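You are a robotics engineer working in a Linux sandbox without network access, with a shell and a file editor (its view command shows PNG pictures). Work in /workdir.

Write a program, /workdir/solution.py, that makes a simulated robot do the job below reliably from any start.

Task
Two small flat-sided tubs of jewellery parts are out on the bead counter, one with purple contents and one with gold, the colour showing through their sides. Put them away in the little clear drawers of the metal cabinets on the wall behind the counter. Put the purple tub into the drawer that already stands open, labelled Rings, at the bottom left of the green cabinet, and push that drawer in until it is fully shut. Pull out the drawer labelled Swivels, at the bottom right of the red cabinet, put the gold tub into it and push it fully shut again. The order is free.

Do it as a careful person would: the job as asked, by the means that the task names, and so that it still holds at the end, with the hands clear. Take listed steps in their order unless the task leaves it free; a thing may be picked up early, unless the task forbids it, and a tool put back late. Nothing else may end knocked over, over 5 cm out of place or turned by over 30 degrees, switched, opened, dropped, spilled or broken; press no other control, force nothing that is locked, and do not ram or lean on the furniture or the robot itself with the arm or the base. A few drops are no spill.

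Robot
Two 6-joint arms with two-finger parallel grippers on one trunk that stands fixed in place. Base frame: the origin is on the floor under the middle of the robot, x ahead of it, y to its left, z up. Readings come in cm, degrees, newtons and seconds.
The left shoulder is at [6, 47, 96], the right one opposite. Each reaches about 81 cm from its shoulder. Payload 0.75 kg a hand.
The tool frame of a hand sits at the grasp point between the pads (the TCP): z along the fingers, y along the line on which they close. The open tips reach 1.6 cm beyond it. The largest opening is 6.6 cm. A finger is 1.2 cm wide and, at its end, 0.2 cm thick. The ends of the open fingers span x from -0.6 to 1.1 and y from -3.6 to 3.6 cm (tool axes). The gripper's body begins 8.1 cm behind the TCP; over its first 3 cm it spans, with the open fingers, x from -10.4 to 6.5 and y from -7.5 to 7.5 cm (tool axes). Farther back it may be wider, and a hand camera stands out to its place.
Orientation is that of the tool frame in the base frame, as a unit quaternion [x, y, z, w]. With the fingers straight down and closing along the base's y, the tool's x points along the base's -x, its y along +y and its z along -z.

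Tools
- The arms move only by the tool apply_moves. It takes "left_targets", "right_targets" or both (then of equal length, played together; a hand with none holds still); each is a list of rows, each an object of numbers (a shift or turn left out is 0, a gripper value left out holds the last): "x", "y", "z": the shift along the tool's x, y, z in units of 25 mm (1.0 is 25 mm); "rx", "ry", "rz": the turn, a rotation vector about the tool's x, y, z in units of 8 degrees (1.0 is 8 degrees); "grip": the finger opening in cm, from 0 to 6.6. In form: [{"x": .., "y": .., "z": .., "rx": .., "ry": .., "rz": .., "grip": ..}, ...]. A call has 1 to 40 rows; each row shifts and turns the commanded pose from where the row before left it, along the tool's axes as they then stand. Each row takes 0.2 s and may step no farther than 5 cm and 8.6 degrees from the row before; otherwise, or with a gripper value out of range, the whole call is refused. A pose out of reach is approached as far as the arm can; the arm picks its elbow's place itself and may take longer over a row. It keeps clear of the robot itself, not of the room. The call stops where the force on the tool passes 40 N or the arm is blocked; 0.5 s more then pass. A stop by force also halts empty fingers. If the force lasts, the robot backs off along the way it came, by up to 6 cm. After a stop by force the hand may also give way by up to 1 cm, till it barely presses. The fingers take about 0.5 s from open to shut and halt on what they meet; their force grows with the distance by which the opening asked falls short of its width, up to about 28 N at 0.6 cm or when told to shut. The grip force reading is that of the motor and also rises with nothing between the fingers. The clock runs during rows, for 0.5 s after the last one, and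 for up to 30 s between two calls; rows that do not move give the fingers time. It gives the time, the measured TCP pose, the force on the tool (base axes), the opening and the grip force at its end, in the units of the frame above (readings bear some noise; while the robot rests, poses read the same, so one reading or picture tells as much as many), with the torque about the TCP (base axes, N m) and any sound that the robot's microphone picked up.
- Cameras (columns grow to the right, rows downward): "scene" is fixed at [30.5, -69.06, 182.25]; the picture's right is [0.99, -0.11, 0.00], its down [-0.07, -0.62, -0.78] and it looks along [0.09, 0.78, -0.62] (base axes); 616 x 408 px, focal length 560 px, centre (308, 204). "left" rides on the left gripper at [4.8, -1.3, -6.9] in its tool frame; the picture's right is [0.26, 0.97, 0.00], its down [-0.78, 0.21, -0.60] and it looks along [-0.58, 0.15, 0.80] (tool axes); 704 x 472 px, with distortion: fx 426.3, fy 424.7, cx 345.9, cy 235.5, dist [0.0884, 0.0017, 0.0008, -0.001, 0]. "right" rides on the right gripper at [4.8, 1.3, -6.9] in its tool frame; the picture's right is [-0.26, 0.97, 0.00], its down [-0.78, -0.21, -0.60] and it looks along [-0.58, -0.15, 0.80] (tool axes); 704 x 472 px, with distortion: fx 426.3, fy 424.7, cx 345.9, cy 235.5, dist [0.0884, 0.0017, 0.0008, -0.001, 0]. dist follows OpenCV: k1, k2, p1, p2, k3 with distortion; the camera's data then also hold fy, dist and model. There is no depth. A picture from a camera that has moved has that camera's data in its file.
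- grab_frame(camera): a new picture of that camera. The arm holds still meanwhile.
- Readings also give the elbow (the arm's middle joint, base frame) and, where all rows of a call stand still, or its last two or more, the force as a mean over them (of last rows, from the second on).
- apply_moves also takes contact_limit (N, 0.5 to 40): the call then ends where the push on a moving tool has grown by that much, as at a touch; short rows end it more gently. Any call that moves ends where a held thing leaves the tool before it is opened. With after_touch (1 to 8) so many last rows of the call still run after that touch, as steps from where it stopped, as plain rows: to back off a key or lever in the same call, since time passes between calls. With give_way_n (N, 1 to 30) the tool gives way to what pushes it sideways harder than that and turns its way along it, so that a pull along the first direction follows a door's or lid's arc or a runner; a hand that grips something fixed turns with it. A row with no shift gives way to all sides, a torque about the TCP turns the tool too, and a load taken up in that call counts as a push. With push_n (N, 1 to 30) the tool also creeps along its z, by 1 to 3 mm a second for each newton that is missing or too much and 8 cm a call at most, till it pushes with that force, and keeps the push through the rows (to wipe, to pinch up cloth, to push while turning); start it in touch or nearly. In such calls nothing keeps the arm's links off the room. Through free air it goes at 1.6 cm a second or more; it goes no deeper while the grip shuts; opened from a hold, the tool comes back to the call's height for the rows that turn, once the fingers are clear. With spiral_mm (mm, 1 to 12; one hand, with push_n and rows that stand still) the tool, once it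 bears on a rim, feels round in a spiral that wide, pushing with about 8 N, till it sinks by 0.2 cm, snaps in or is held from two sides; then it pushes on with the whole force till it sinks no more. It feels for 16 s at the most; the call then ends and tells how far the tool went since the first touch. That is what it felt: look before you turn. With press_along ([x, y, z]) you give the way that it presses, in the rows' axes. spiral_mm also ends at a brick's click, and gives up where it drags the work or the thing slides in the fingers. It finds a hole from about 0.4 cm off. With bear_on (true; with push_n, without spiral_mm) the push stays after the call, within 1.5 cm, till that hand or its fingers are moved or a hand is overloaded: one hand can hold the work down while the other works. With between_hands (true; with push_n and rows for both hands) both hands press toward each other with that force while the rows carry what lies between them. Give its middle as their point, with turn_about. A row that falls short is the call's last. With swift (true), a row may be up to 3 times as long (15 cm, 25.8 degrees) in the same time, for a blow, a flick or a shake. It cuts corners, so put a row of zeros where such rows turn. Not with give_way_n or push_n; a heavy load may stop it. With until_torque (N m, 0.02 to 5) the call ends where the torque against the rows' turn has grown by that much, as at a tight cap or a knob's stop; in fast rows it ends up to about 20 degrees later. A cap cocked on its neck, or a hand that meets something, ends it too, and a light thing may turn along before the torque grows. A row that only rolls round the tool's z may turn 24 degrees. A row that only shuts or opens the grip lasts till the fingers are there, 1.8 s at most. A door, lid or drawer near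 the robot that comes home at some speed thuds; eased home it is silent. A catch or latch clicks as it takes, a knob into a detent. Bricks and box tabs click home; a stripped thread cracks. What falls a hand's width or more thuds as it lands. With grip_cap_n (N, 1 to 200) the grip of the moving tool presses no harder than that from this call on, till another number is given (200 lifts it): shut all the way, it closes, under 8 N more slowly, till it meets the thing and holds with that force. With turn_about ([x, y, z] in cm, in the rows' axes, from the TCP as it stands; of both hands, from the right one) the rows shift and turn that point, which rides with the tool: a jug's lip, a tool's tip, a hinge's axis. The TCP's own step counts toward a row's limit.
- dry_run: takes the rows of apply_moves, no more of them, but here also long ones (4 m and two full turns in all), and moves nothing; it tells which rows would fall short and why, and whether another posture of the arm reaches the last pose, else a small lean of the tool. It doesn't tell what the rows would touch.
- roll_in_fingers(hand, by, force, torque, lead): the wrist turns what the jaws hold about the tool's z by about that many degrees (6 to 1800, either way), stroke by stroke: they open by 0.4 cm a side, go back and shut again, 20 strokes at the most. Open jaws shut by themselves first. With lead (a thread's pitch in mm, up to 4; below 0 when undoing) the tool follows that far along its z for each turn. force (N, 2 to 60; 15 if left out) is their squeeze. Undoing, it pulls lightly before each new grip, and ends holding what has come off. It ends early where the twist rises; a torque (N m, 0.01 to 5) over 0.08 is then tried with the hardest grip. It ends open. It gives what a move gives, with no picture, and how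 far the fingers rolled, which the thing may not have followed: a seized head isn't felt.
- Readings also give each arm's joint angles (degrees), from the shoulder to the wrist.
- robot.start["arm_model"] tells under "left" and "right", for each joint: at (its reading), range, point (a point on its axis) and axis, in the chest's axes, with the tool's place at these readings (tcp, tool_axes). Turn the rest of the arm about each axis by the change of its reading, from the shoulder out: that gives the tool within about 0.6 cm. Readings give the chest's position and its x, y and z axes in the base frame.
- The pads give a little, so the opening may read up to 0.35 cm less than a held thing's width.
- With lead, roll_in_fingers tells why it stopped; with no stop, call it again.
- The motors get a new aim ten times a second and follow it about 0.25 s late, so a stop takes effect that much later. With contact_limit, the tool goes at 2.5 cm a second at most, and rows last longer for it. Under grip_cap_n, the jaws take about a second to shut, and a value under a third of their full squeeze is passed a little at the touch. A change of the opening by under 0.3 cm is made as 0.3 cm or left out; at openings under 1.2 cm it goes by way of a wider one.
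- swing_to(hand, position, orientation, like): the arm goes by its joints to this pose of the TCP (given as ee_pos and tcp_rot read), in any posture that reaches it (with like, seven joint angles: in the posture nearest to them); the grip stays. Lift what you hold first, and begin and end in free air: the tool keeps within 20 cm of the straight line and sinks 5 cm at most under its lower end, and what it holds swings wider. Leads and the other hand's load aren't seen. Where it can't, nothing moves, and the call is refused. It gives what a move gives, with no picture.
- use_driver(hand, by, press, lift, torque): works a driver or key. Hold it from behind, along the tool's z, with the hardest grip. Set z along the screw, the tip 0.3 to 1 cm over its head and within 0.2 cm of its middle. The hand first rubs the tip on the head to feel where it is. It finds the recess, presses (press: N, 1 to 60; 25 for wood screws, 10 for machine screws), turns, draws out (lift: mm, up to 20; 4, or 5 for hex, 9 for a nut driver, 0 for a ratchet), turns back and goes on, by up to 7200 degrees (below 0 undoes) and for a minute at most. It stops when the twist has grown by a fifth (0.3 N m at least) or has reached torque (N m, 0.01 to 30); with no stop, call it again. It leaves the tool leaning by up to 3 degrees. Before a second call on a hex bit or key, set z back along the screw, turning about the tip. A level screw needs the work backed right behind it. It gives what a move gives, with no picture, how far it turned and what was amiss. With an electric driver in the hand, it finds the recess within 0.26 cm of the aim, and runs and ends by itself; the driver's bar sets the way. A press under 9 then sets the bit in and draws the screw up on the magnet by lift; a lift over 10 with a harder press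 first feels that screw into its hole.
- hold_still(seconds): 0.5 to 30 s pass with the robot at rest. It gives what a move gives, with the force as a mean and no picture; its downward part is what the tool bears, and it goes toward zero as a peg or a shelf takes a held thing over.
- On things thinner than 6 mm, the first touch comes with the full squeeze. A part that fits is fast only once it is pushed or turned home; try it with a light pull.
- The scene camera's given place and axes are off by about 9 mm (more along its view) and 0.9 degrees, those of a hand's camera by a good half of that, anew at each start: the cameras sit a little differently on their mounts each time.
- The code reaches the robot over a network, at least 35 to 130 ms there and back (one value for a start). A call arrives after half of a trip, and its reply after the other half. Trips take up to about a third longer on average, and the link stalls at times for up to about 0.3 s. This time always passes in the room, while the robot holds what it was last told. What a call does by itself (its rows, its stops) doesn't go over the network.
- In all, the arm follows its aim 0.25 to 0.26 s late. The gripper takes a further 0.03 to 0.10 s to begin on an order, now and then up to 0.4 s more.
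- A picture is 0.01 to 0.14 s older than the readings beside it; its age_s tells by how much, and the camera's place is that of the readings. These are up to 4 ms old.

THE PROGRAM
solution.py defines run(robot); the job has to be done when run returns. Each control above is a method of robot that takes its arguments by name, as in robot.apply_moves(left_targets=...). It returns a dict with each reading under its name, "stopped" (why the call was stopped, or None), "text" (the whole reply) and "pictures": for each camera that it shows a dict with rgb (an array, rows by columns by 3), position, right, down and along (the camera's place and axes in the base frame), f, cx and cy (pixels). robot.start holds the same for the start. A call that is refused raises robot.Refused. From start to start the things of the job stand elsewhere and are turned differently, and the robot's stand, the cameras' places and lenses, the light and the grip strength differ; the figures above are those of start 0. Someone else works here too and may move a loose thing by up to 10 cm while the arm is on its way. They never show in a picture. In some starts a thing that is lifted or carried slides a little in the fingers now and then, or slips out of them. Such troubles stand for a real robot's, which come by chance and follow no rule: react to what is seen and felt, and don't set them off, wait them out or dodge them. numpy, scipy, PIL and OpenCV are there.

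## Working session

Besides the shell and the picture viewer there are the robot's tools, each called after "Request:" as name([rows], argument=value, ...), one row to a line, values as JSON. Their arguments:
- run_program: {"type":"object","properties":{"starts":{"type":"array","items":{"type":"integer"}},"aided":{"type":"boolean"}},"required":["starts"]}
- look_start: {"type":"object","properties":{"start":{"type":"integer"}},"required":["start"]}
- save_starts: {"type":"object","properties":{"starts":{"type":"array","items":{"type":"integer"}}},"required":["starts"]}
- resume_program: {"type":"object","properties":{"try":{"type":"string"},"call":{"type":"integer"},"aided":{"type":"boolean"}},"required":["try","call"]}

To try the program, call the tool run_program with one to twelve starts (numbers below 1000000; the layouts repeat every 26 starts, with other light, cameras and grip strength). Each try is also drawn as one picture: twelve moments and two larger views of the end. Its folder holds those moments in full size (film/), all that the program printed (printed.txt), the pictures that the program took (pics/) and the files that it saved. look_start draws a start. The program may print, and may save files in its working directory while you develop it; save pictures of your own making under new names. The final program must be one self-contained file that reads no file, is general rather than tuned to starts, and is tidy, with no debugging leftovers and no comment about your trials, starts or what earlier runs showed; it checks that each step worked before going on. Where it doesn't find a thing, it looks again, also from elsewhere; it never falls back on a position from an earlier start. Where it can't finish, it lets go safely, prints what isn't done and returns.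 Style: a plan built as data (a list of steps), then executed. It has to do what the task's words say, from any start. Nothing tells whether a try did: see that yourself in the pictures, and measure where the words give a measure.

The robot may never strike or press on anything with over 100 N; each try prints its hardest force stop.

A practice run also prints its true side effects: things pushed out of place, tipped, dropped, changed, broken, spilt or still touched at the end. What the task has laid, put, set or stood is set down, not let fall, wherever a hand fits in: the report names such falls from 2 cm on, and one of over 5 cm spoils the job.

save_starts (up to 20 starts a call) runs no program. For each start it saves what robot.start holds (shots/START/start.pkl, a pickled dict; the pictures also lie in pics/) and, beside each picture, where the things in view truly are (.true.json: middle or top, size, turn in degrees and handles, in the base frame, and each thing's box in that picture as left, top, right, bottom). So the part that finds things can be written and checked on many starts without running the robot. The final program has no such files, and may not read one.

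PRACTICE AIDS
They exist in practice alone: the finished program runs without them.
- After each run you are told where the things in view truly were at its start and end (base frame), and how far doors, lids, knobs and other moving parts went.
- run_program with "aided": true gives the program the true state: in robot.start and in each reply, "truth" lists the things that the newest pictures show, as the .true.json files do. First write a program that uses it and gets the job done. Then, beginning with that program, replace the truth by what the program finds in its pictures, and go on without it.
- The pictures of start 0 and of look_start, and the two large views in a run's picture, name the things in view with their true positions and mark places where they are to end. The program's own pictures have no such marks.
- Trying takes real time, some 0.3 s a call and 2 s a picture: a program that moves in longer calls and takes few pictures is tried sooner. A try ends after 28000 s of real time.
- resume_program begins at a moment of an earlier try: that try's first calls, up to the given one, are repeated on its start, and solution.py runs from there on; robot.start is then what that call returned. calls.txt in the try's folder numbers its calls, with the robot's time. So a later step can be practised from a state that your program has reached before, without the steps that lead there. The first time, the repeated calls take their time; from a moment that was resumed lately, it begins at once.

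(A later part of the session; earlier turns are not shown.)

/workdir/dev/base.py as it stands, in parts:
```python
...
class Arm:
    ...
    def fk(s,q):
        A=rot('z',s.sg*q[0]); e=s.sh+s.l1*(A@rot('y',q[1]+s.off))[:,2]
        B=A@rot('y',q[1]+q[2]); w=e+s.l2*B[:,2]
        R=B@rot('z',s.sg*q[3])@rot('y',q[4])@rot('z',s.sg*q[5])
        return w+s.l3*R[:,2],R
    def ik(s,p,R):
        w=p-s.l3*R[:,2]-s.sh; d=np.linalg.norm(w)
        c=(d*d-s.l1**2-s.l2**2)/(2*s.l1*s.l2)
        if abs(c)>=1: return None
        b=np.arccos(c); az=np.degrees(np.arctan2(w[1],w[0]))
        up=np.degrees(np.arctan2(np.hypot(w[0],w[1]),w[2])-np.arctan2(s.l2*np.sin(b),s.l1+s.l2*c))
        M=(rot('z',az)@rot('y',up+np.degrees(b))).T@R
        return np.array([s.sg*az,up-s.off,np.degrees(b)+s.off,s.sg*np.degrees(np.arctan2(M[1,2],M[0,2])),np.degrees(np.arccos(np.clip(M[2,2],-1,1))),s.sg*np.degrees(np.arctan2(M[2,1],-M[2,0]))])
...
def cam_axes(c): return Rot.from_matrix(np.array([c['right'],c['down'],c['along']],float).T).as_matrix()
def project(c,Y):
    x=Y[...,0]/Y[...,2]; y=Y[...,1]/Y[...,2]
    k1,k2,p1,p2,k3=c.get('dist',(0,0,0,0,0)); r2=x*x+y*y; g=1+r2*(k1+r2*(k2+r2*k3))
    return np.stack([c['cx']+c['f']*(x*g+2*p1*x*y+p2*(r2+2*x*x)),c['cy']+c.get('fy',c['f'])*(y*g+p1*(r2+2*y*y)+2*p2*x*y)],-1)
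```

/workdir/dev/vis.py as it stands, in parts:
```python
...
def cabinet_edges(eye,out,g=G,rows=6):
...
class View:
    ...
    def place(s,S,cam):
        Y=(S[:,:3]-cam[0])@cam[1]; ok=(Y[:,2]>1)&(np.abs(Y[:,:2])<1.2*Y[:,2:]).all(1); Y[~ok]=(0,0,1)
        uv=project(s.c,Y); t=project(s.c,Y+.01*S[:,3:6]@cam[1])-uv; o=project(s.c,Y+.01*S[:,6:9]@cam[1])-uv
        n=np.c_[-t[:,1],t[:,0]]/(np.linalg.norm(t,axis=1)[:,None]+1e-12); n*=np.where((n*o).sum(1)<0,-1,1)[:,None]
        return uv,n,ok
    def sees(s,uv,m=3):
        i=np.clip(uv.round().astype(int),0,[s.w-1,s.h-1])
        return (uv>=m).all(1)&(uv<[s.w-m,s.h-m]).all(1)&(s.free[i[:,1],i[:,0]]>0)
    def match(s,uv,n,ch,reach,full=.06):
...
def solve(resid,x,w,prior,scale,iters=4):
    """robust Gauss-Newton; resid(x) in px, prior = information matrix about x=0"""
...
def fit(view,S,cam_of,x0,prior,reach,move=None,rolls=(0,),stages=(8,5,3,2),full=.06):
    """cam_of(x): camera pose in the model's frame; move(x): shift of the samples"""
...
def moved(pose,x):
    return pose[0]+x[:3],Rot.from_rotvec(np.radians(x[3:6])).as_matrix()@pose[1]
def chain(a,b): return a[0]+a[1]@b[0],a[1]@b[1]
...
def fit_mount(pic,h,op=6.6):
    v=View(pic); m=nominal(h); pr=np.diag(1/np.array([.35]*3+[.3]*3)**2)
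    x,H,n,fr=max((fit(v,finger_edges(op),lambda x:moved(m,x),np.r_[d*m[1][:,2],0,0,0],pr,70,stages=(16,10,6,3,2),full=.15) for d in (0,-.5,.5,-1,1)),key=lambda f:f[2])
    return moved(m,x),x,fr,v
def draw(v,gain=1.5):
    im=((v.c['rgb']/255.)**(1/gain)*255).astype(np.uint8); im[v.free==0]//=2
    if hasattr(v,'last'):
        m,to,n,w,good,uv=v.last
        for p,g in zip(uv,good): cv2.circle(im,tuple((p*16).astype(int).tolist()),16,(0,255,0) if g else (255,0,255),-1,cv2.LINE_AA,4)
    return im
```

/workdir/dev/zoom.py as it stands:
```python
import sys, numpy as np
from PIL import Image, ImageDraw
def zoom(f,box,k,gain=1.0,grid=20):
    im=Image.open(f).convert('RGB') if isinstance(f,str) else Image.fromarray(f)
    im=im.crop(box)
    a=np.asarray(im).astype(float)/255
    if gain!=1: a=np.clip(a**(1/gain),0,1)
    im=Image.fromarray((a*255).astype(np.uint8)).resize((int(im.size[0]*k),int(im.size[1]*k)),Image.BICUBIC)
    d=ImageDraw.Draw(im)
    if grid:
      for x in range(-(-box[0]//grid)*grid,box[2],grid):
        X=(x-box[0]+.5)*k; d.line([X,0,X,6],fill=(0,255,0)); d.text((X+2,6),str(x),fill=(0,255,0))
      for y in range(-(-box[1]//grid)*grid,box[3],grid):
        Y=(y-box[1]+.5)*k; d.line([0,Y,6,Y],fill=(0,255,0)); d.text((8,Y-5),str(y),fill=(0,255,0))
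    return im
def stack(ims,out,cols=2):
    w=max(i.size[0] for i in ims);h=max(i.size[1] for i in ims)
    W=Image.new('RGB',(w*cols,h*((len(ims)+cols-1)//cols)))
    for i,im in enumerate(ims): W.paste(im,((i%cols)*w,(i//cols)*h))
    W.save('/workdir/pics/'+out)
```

View /workdir/pics/m.png

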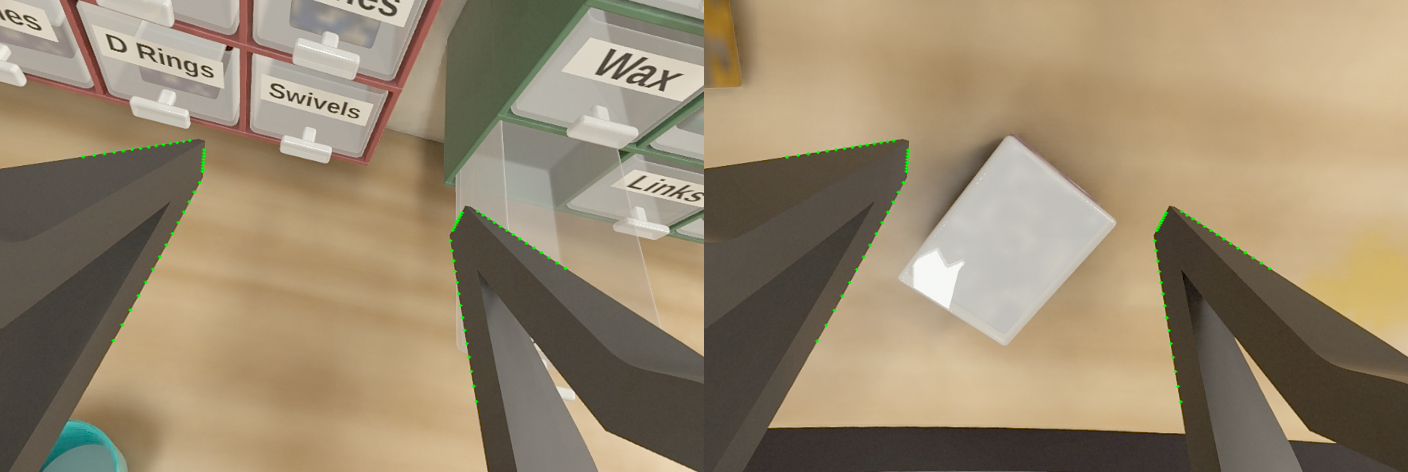

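```bash
cd /workdir/dev; sed -i 's/np.array(\[.35\]\*3+\[.3\]\*3)/np.array([.6]*3+[.4]*3)/; s/for d in (0,-.5,.5,-1,1))/for d in (0,-.5,.5,-1,1,-1.5,1.5))/' vis.py; time python t1.py
```

```text
008_start5 left mount [ 1.11  0.12 -0.79  0.41  0.04 -0.5 ] [0.   0.   0.01 0.02 0.02 0.02] 16 16
  down     l [-0.5  -0.34  0.34  0.45 -1.91  1.35] sd 0.11 0.27 445 0.7 0.4
  survey   l [-0.85 -0.37  0.57 -0.32 -0.93 -0.81] sd 0.06 0.15 906 0.71 0.4
  survey2  l [-0.94 -0.36  0.45 -0.31 -0.78 -1.01] sd 0.06 0.14 787 0.72 0.4
  rhover   l [-0.65 -0.2   0.91 -0.32 -1.15 -0.29] sd 0.04 0.15 505 0.66 0.4
  rhover2  l [-0.3  -0.17  0.9  -0.26 -0.7  -0.11] sd 0.03 0.20 234 0.54 0.3
  shover   l [-0.51 -0.36  0.86  0.1  -0.69 -0.26] sd 0.05 0.22 270 0.57 0.4
  shover2  l [-0.36 -0.18  0.84  0.05 -0.89 -0.32] sd 0.07 0.34 147 0.57 0.3
  handle   l [-0.65 -0.31  0.54 -0.81 -2.14 -1.43] sd 0.07 0.43 109 0.64 0.3
  back     l [-0.51 -0.32  0.84  0.13 -0.69 -0.3 ] sd 0.06 0.26 253 0.58 0.3
  up       l [-0.09 -0.    0.61 -0.46 -1.43  0.07] sd 0.30 0.78 115 0.74 0.3
008_start9 left mount [-0.   -0.25  0.15  0.27  0.05 -0.28] [0.   0.   0.01 0.02 0.03 0.02] 12 13
  down     l [-0.45 -0.05 -0.39 -5.53  1.86  0.39] sd 0.10 0.25 436 0.63 0.4
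  survey   l [-0.8   1.38 -1.34 -3.91  4.38  3.54] sd 0.13 0.33 310 0.35 0.4
  survey2  l [-0.48  0.83 -0.33 -0.78  2.77  4.84] sd 0.15 0.42 161 0.22 0.4
  rhover   l [-0.01  1.24 -0.84 -5.45  4.3   1.26] sd 0.05 0.19 368 0.64 0.4
  rhover2  l [-0.29  0.93 -0.53 -5.33  2.87  1.49] sd 0.04 0.27 194 0.57 0.3
  shover   l [-0.21  1.12 -1.05 -5.49  3.73  2.58] sd 0.14 0.39 106 0.44 0.3
  shover2  l [-0.3   0.36 -1.11 -3.46  1.82  4.18] sd 0.24 0.95 85 0.62 0.3
  handle   l [-0.17  1.52 -1.16 -4.39  2.11  4.75] sd 0.10 0.69 71 0.55 0.3
  back     l [-0.37  0.99 -1.43 -4.87  2.52  2.97] sd 0.18 0.64 110 0.61 0.3
  up       l [-0.4  -0.12 -0.16 -2.49  3.98  0.47] sd 0.62 1.35 53 0.58 0.3
008_start6 right mount [-0.01  0.04 -0.28 -0.04  0.05 -0.18] [0.   0.   0.   0.01 0.01 0.01] 14 14
  down     r [-0.33 -0.19 -0.27  3.42  2.06  1.53] sd 0.10 0.22 432 0.7 0.4
  survey   r [ 0.2  -1.57 -0.88  2.44  1.81 -2.61] sd 0.08 0.19 614 0.68 0.4
  survey2  r [ 0.46 -1.96 -0.61  2.27  1.38 -3.28] sd 0.05 0.14 577 0.77 0.4
  rhover   r [ 0.01 -1.25 -0.57  2.54  1.35 -1.92] sd 0.05 0.20 293 0.57 0.3
  rhover2  r [-0.25 -0.96 -0.57  2.49 -0.14 -1.82] sd 0.05 0.28 141 0.5 0.3
  shover   r [ 0.01 -1.29 -0.83  2.04  2.32 -1.85] sd 0.08 0.26 240 0.56 0.3
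  shover2  r [-0.23 -0.98 -0.76  1.99  1.17 -1.9 ] sd 0.08 0.40 147 0.55 0.3
  up       r [-0.06 -0.09 -0.51  1.3   3.12 -0.3 ] sd 0.52 1.32 49 0.77 0.3
007_start2 right mount [ 0.11  0.12  0.08  0.37  0.   -0.38] [0.   0.01 0.01 0.03 0.02 0.02] 12 12
  down     r [-0.4   0.28 -0.13  3.4  -1.07  1.23] sd 0.10 0.22 416 0.64 0.4
  rhover   r [-0.88  0.06 -0.33  3.11  0.81  1.4 ] sd 0.05 0.18 259 0.54 0.3
  rhover2  r [-0.71  0.35 -0.09  1.04  0.96  1.14] sd 0.05 0.29 114 0.39 0.3
  shover   r [-0.74  0.1  -0.31  2.8   1.23  1.71] sd 0.07 0.22 317 0.6 0.3
  shover2  r [-0.86  0.21 -0.09  2.86 -0.17  1.09] sd 0.06 0.33 175 0.53 0.3
  up       r [-0.24  0.28  0.54  3.04 -0.29  0.32] sd 0.49 1.31 60 0.76 0.2
real	0m26.584s
user	0m25.956s
sys	0m0.792s
```

View /workdir/pics/m.png

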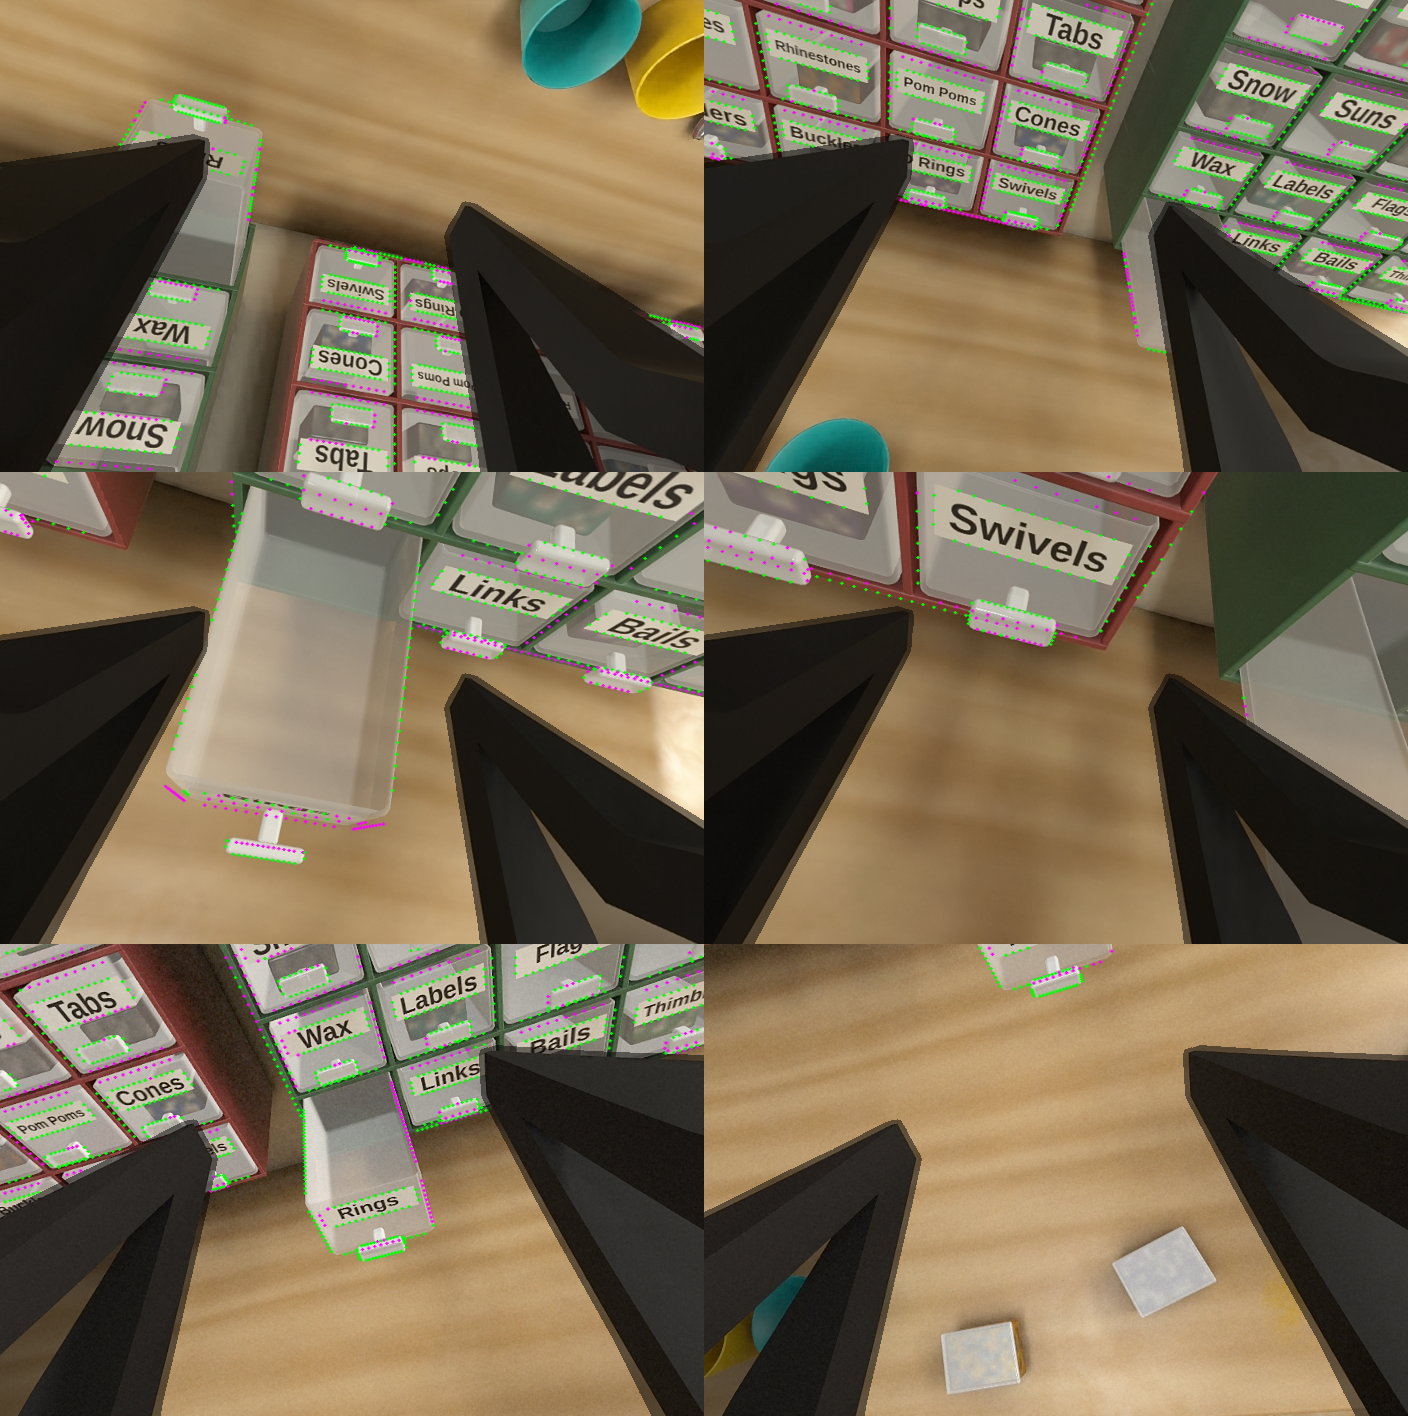

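```bash
cd /workdir/dev; cat > ba1.py <<'E'
from vis import *
from zoom import *
RES=pickle.load(open('res1.pkl','rb'))
use=[r for r in RES if r[8]>.53 and r[7]>100 and r[1] not in('up',) and 'start9' not in r[0]]
print(len(use))
keys=list(G); g=dict(G)
views=[View(r[10],r[9]) for r in use]; xs=[r[5].copy() for r in use]
pr=np.diag(1/np.array([.8]*3+[3.]*3)**2)
for it,reach in enumerate((8,8,6,6,4,4,3,3,2)):
    A=np.eye(len(keys))*1; b=np.zeros(len(keys)); st=[]; tot=0;cnt=0
    for r,v,x in zip(use,views,xs):
        cam_of=lambda x:chain(moved(r[4],x),r[9]); eye=cam_of(x)[0]
        S,own,keep=cabinet_edges(eye,(11.5,0),g)
        uv,n,ok=v.place(S,cam_of(x)); m=ok&keep&v.sees(uv)
        to,w=v.match(uv[m],n[m],S[m,9],reach); n=n[m]
        def res(x,S): 
            cam=cam_of(x); return ((project(v.c,(S[m,:3]-cam[0])@cam[1])-to)*n).sum(1)
        r0=res(x,S); Jx=np.stack([(res(x+1e-3*e,S)-r0)*1e3 for e in np.eye(6)],1)
        Jg=[]
        for k in keys:
            for e in (1e-5,-1e-5):
                S2=cabinet_edges(eye,(11.5,0),{**g,k:g[k]+e})[0]
                if len(S2)==len(S): break
            Jg.append((res(x,S2)-r0)/e if len(S2)==len(S) else 0*r0)
        Jg=np.array(Jg).T; ww=w/(1+(r0/(reach/2))**2)**2
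        Hxx=Jx.T@(ww[:,None]*Jx)+pr; Hxg=Jx.T@(ww[:,None]*Jg); bx=Jx.T@(ww*r0)
        A+=Jg.T@(ww[:,None]*Jg)-Hxg.T@np.linalg.solve(Hxx,Hxg); b+=Jg.T@(ww*r0)-Hxg.T@np.linalg.solve(Hxx,bx); st.append((Hxx,Hxg,bx))
        tot+=((np.abs(r0)<1.2)&(w>.2)).sum(); cnt+=len(r0)
    d=-np.linalg.solve(A,b)
    for i,(Hxx,Hxg,bx) in enumerate(st): xs[i]=xs[i]-np.linalg.solve(Hxx,bx+Hxg@d)
    for k,e in zip(keys,d): g[k]=round(g[k]+e,3)
    print(reach,round(tot/cnt,3),{k:float(v) for k,v in g.items()})
ims=[]
for i in (4,7):
    r,v,x=use[i],views[i],xs[i]; cam_of=lambda x:chain(moved(r[4],x),r[9])
    S,own,keep=cabinet_edges(cam_of(x)[0],(11.5,0),g)
    fit(v,S[keep],cam_of,x,pr,0,stages=(3,2)); ims.append(Image.fromarray(draw(v)))
stack(ims,'m.png',2)
E
time python ba1.py
```

```text
19
8 0.616 {'xf': 65.802, 'lw': 3.119, 'l0': 101.643, 'l1': 103.468, 'w': 3.616, 'zb': 98.527, 'zt': 104.515, 'xc': 65.923, 'fw': 4.278, 'fz': 97.881, 'hx': 0.242, 'hy': 1.466, 'hz': 0.543}
8 0.751 {'xf': 65.82, 'lw': 3.117, 'l0': 101.63, 'l1': 103.459, 'w': 3.617, 'zb': 98.508, 'zt': 104.595, 'xc': 65.945, 'fw': 4.285, 'fz': 97.85, 'hx': 0.24, 'hy': 1.462, 'hz': 0.551}
6 0.813 {'xf': 65.827, 'lw': 3.113, 'l0': 101.624, 'l1': 103.454, 'w': 3.619, 'zb': 98.505, 'zt': 104.604, 'xc': 65.961, 'fw': 4.288, 'fz': 97.836, 'hx': 0.243, 'hy': 1.462, 'hz': 0.545}
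6 0.815 {'xf': 65.83, 'lw': 3.111, 'l0': 101.621, 'l1': 103.451, 'w': 3.62, 'zb': 98.503, 'zt': 104.603, 'xc': 65.967, 'fw': 4.288, 'fz': 97.83, 'hx': 0.244, 'hy': 1.462, 'hz': 0.544}
4 0.829 {'xf': 65.831, 'lw': 3.109, 'l0': 101.62, 'l1': 103.449, 'w': 3.619, 'zb': 98.502, 'zt': 104.602, 'xc': 65.97, 'fw': 4.288, 'fz': 97.827, 'hx': 0.247, 'hy': 1.463, 'hz': 0.538}
4 0.831 {'xf': 65.832, 'lw': 3.108, 'l0': 101.618, 'l1': 103.447, 'w': 3.619, 'zb': 98.501, 'zt': 104.601, 'xc': 65.969, 'fw': 4.287, 'fz': 97.828, 'hx': 0.248, 'hy': 1.464, 'hz': 0.535}
3 0.834 {'xf': 65.831, 'lw': 3.107, 'l0': 101.619, 'l1': 103.447, 'w': 3.617, 'zb': 98.501, 'zt': 104.601, 'xc': 65.973, 'fw': 4.287, 'fz': 97.824, 'hx': 0.25, 'hy': 1.465, 'hz': 0.533}
3 0.832 {'xf': 65.831, 'lw': 3.106, 'l0': 101.618, 'l1': 103.446, 'w': 3.616, 'zb': 98.501, 'zt': 104.601, 'xc': 65.973, 'fw': 4.286, 'fz': 97.824, 'hx': 0.251, 'hy': 1.465, 'hz': 0.532}
2 0.833 {'xf': 65.829, 'lw': 3.106, 'l0': 101.62, 'l1': 103.447, 'w': 3.613, 'zb': 98.501, 'zt': 104.603, 'xc': 65.973, 'fw': 4.284, 'fz': 97.825, 'hx': 0.252, 'hy': 1.466, 'hz': 0.532}
real	4m42.014s
user	4m41.906s
sys	0m0.188s
```

View /workdir/pics/m.png

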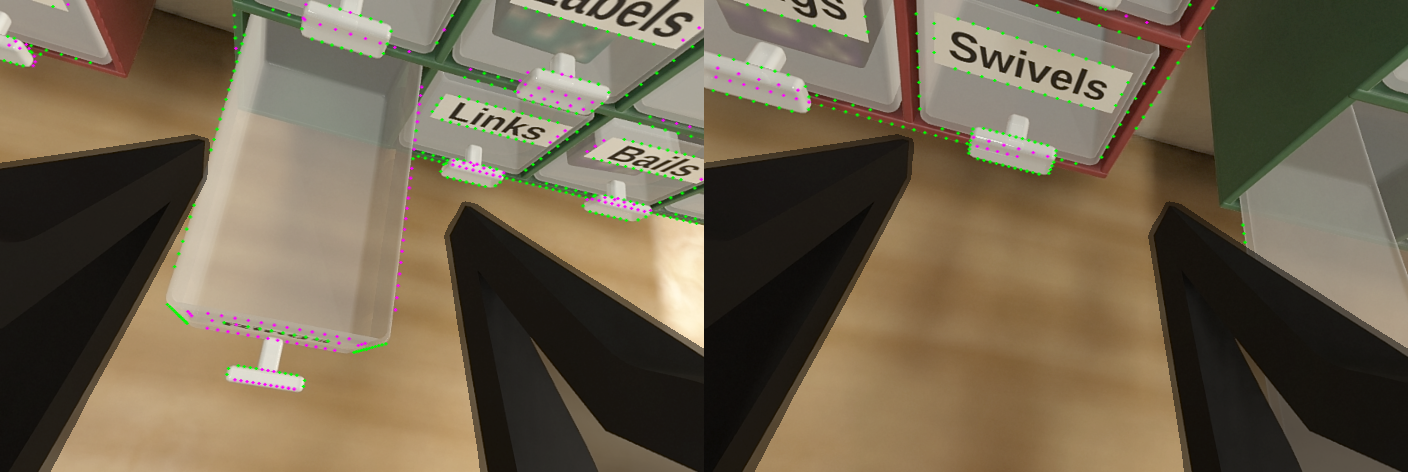

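```bash
cd /workdir/dev; sed -i 's/^G=dict(.*/G=dict(xf=65.82,lw=3.11,l0=101.62,l1=103.45,w=3.61,zb=98.5,zt=104.6,xc=65.97,fw=4.29,fz=97.82,hx=.25,hy=1.47,hz=.53)/' vis.py; python - <<'E'
import pickle
L,S=pickle.load(open('/workdir/runs/008_start5/log.pkl','rb'))
for t in S['truth']:
    if 'rings' in t['name'] or 'swivels' in t['name']: print(t)
print(S['arm_model']['left'])
E
time python t1.py | cut -c1-100
```

```text
{'name': 'rings tub', 'centre': [33.4, 15.2, 87.4], 'size': [4.7, 6.3, 2.8], 'yaw': -124.0, 'tilt': 0, 'foot_top_z': [86.0, 88.7]}
{'name': 'rings compartment', 'top': [59.6, 12.2, 98.8], 'size': [6.6, 10.0], 'yaw': -90.0}
{'name': 'rings drawer', 'centre': [61.4, 12.2, 100.4], 'handles': [[52.7, 12.2, 100.2]], 'moves': 'slides', 'axis': [-1.0, 0.0, 0.0], 'now': 11.5, 'shut_open': [0.0, 11.5]}
{'name': 'swivels drawer', 'centre': [72.9, 26.2, 100.4], 'handles': [[64.2, 26.2, 100.2]], 'moves': 'slides', 'axis': [-1.0, 0.0, 0.0], 'now': 0.0, 'shut_open': [0.0, 11.5]}
{'name': 'swivels tub', 'centre': [40.6, 26.1, 87.4], 'size': [4.7, 6.3, 2.8], 'yaw': -91.0, 'tilt': 0, 'foot_top_z': [86.0, 88.7]}
{'at': [35.78, -7.56, 0.0, 64.53, -0.08, 123.49, 35.69], 'range': [[-175.0, 175.0], [-104.0, 70.0], [0.0, 0.0], [2.0, 178.0], [-175.0, 175.0], [-105.0, 126.0], [-175.0, 175.0]], 'point': [[6.0, 47.0, -4.8], [6.0, 47.0, 0.0], [6.0, 47.0, 0.0], [7.59, 45.86, 30.52], [21.19, 36.05, 41.42], [27.99, 31.15, 46.87], [27.93, 31.21, 36.4]], 'axis': [[0.0, 0.0, -1.0], [0.5847, 0.8113, 0.0], [0.0, 0.0, 0.0], [0.5847, 0.8113, 0.0], [-0.6802, 0.4902, -0.5451], [0.5841, 0.8117, 0.0011], [0.0058, -0.0056, 1.0]], 'slides': [False, False, False, False, False, False, False], 'tcp': [27.88, 31.26, 26.9], 'tool_axes': [[-1.0, 0.0, 0.005], [0.0001, 1.0, 0.0056], [-0.005, 0.0056, -1.0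]]}
008_start5 left mount [ 1.11  0.12 -0.79  0.41  0.04 -0.5 ] [0.   0.   0.01 0.02 0.02 0.02] 16 16
  down     l [-0.4  -0.24  0.5   0.34 -1.46  1.16] sd 0.09 0.23 554 0.88 0.4
  survey   l [-0.75 -0.36  0.55 -0.33 -0.84 -0.85] sd 0.05 0.13 1135 0.89 0.3
  survey2  l [-0.81 -0.34  0.55 -0.32 -0.35 -1.06] sd 0.05 0.12 964 0.88 0.2
  rhover   l [-0.56 -0.27  0.92 -0.15 -0.97 -0.17] sd 0.03 0.13 635 0.83 0.2
  rhover2  l [-0.18 -0.26  0.88 -0.31 -0.43 -0.08] sd 0.03 0.17 244 0.57 0.2
  shover   l [-0.5  -0.32  0.82 -0.01 -0.82 -0.37] sd 0.05 0.19 351 0.75 0.2
  shover2  l [-0.31 -0.27  0.89  0.45 -0.71  0.01] sd 0.06 0.27 189 0.73 0.2
  handle   l [-0.53 -0.43  0.76 -0.15 -0.01 -0.68] sd 0.05 0.32 147 0.85 0.2
  back     l [-0.5  -0.28  0.8   0.03 -0.85 -0.4 ] sd 0.05 0.20 325 0.76 0.2
  up       l [ 0.16  0.37  0.79 -1.02 -0.6  -0.23] sd 0.28 0.80 117 0.77 0.2
008_start9 left mount [-0.   -0.25  0.15  0.27  0.05 -0.28] [0.   0.   0.01 0.02 0.03 0.02] 12 13
  down     l [-0.36  0.13 -0.08 -5.72  2.65  0.06] sd 0.08 0.22 546 0.79 0.2
  survey   l [-0.08  1.9  -1.86 -5.08  4.65  2.37] sd 0.10 0.24 674 0.79 0.2
  survey2  l [ 0.39  1.31 -0.41 -1.21  3.93  4.25] sd 0.13 0.32 152 0.22 0.2
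  rhover   l [ 0.19  1.06 -0.77 -5.33  4.91  1.38] sd 0.04 0.16 426 0.74 0.2
  rhover2  l [-0.01  0.92 -0.27 -5.34  4.33  1.18] sd 0.04 0.25 200 0.58 0.2
  shover   l [-0.11  1.27 -1.04 -5.89  4.27  2.3 ] sd 0.11 0.31 180 0.76 0.2
  shover2  l [-0.2   0.6  -0.73 -4.4   3.48  3.7 ] sd 0.11 0.48 101 0.74 0.2
  handle   l [-0.14  1.49 -0.94 -4.37  4.06  5.06] sd 0.06 0.41 79 0.62 0.2
  back     l [ 0.    0.84 -1.06 -4.61  4.47  3.63] sd 0.16 0.45 129 0.71 0.2
  up       l [-0.46  0.16 -0.26 -3.81  4.79  0.97] sd 0.55 1.22 74 0.8 0.2
008_start6 right mount [-0.01  0.04 -0.28 -0.04  0.05 -0.18] [0.   0.   0.   0.01 0.01 0.01] 14 14
  down     r [-0.21 -0.11 -0.15  3.37  2.44  1.37] sd 0.08 0.18 520 0.84 0.2
  survey   r [ 0.32 -1.55 -0.75  2.43  2.22 -2.59] sd 0.07 0.16 799 0.88 0.3
  survey2  r [ 0.56 -1.93 -0.51  2.27  1.79 -3.34] sd 0.05 0.13 672 0.9 0.2
  rhover   r [ 0.11 -1.16 -0.46  2.39  1.78 -2.01] sd 0.04 0.18 392 0.77 0.2
  rhover2  r [ 0.1  -0.97 -0.2   2.48  2.18 -1.83] sd 0.05 0.27 159 0.55 0.2
  shover   r [ 0.15 -1.32 -0.84  2.11  2.54 -1.7 ] sd 0.06 0.19 335 0.78 0.2
  shover2  r [ 0.13 -1.09 -0.61  2.32  2.83 -1.43] sd 0.07 0.25 181 0.68 0.2
  up       r [-0.07  0.02 -0.27  1.58  3.51 -1.07] sd 0.51 1.25 52 0.81 0.2
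007_start2 right mount [ 0.11  0.12  0.08  0.37  0.   -0.38] [0.   0.01 0.01 0.03 0.02 0.02] 12 12
  down     r [-0.27  0.43 -0.    3.36 -0.67  0.92] sd 0.08 0.18 542 0.83 0.3
  rhover   r [-0.74  0.15 -0.22  2.97  1.36  1.26] sd 0.04 0.15 398 0.83 0.2
  rhover2  r [-0.73  0.21  0.14  2.95  0.56  0.69] sd 0.05 0.25 182 0.6 0.2
  shover   r [-0.68  0.07 -0.36  2.83  1.18  1.8 ] sd 0.06 0.17 428 0.81 0.2
  shover2  r [-0.64  0.09 -0.05  3.24  0.57  1.5 ] sd 0.05 0.22 235 0.72 0.2
  up       r [-0.17 -0.08  0.84  4.    0.37  0.34] sd 0.35 1.02 70 0.9 0.1
real	0m17.220s
user	0m16.603s
sys	0m0.688s
```

```bash
cd /workdir/dev; cat > k1.py <<'E'
from vis import *
from scipy.optimize import least_squares
RES=pickle.load(open('res1.pkl','rb'))
np.set_printoptions(precision=2,suppress=True,linewidth=150)
for run in ('008_start5','008_start9','008_start6','007_start2'):
    L,S=pickle.load(open(f'/workdir/runs/{run}/log.pkl','rb'))
    D=[r for r in RES if r[0]==run and r[8]>.5]
    h=D[0][2]; arm=Arm(S['arm_model'][h],np.array(S['chest position']))
    def res(p,raw=False):
        out=[]
        for r in D:
            P,R=r[4]; P=P+[0,r[3],0]; q=arm.ik(P,R); P2,R2=arm.fk(q+p[:6])
            if len(p)>6: P2=P2+p[6:9]
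            e=np.r_[P2-P,np.degrees(Rot.from_matrix(R2@R.T).as_rotvec())]-r[5]
            C=np.linalg.inv(r[6])+np.diag([.08]*3+[.25]*3)**2
            out.append(e if raw else np.linalg.solve(np.linalg.cholesky(C),e))
        return np.array(out) if raw else np.r_[np.concatenate(out),p/3]
    for n in (6,9):
        s=least_squares(res,np.zeros(n),loss='soft_l1'); print(run,h,s.x,'rms',np.sqrt((res(s.x,True)**2).mean(0)))
    if run=='008_start6':
        for r,e in zip(D,res(s.x,True)): print(r[1],e,arm.ik(r[4][0]+[0,r[3],0],r[4][1]).round())
E
python k1.py
```

```text
008_start5 left [ 0.67 -1.02  0.55 -1.15 -0.07  0.88] rms [0.22 0.16 0.13 0.33 0.51 0.27]
008_start5 left [ 0.11 -0.44  0.41 -1.08 -0.52  0.81 -0.41 -0.23  0.46] rms [0.21 0.17 0.08 0.32 0.32 0.15]
008_start9 left [-1.87 -1.4   1.62  5.95 -1.11  1.59] rms [0.15 0.25 0.34 1.05 0.27 0.88]
008_start9 left [-2.03 -0.1   0.03  6.19 -1.29  1.23 -0.56  0.52  0.11] rms [0.14 0.28 0.27 1.12 0.31 0.91]
008_start6 right [-1.73 -0.12 -0.16  4.3   0.43 -1.38] rms [0.11 0.13 0.13 0.39 0.37 0.31]
008_start6 right [-1.21 -0.14 -0.28  4.24  0.62 -1.08  0.16 -0.42 -0.13] rms [0.09 0.15 0.15 0.38 0.35 0.26]
down [-0.13  0.07  0.08 -0.39 -0.05 -0.19] [35.  6. 65. -8. 97. 33.]
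survey [-0.01 -0.01  0.01 -0.13  0.06  0.06] [ 41. -26. 128. -95.  41. -78.]
survey2 [-0.02  0.03  0.02 -0.15 -0.03 -0.03] [  41.  -17.  132. -115.   39.  -55.]
rhover [ 0.04 -0.06 -0.02  0.31  0.02  0.04] [  27.   -9.  109.  -57.   30. -115.]
rhover2 [-0.01 -0.05 -0.17  0.4  -0.52  0.14] [  23.    2.   99.  -37.   32. -134.]
shover [ 0.11  0.06  0.06 -0.05  0.3  -0.04] [  45.    8.   89.  -61.   47. -105.]
shover2 [ 0.03  0.02 -0.02  0.02 -0.14  0.04] [  40.   16.   80.  -46.   47. -119.]
up [-0.18 -0.39 -0.36  0.85 -0.76  0.7 ] [  40.  -26.  110.  -35.   59. -132.]
007_start2 right [-0.36 -1.72  2.12  2.58 -2.63  0.31] rms [0.2  0.12 0.36 0.29 0.39 0.23]
007_start2 right [-0.67  0.05  0.27  2.58 -2.88  0.08 -0.88 -0.42  0.26] rms [0.16 0.1  0.1  0.27 0.45 0.28]
```

```bash
cd /workdir/dev; cat > v3.py <<'E'
from vis import *
from zoom import *
ims=[]
for run in ('008_start5','008_start9','008_start6','007_start2'):
    L,S=pickle.load(open(f'/workdir/runs/{run}/log.pkl','rb'))
    for tag,h,r,c,cmd in L:
        if tag.endswith('tublow') :
            ims.append(zoom(c['rgb'],(170,110,530,400),1.0,1.3,0))
for n in (0,1,3,4,6,8,9,11,12,14,16,18):
    S=pickle.load(open(f'/workdir/shots/{n}/start.pkl','rb')); c=S['pictures']['scene']
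    import json,glob
    T=json.load(open(glob.glob(f'/workdir/shots/{n}/pics/*scene.true.json')[0]))
    T=T if isinstance(T,list) else T['things']
    P=np.array([t['centre'] for t in T if t['name'] in('rings tub','swivels tub')]).mean(0)
    u,v=project(c,(P-c['position'])@cam_axes(c)).astype(int)
    ims.append(zoom(c['rgb'],(u-72,v-58,u+72,v+58),2.5,1.2,0))
stack(ims,'m.png',4)
E
python v3.py
```

```text
(no output)
```

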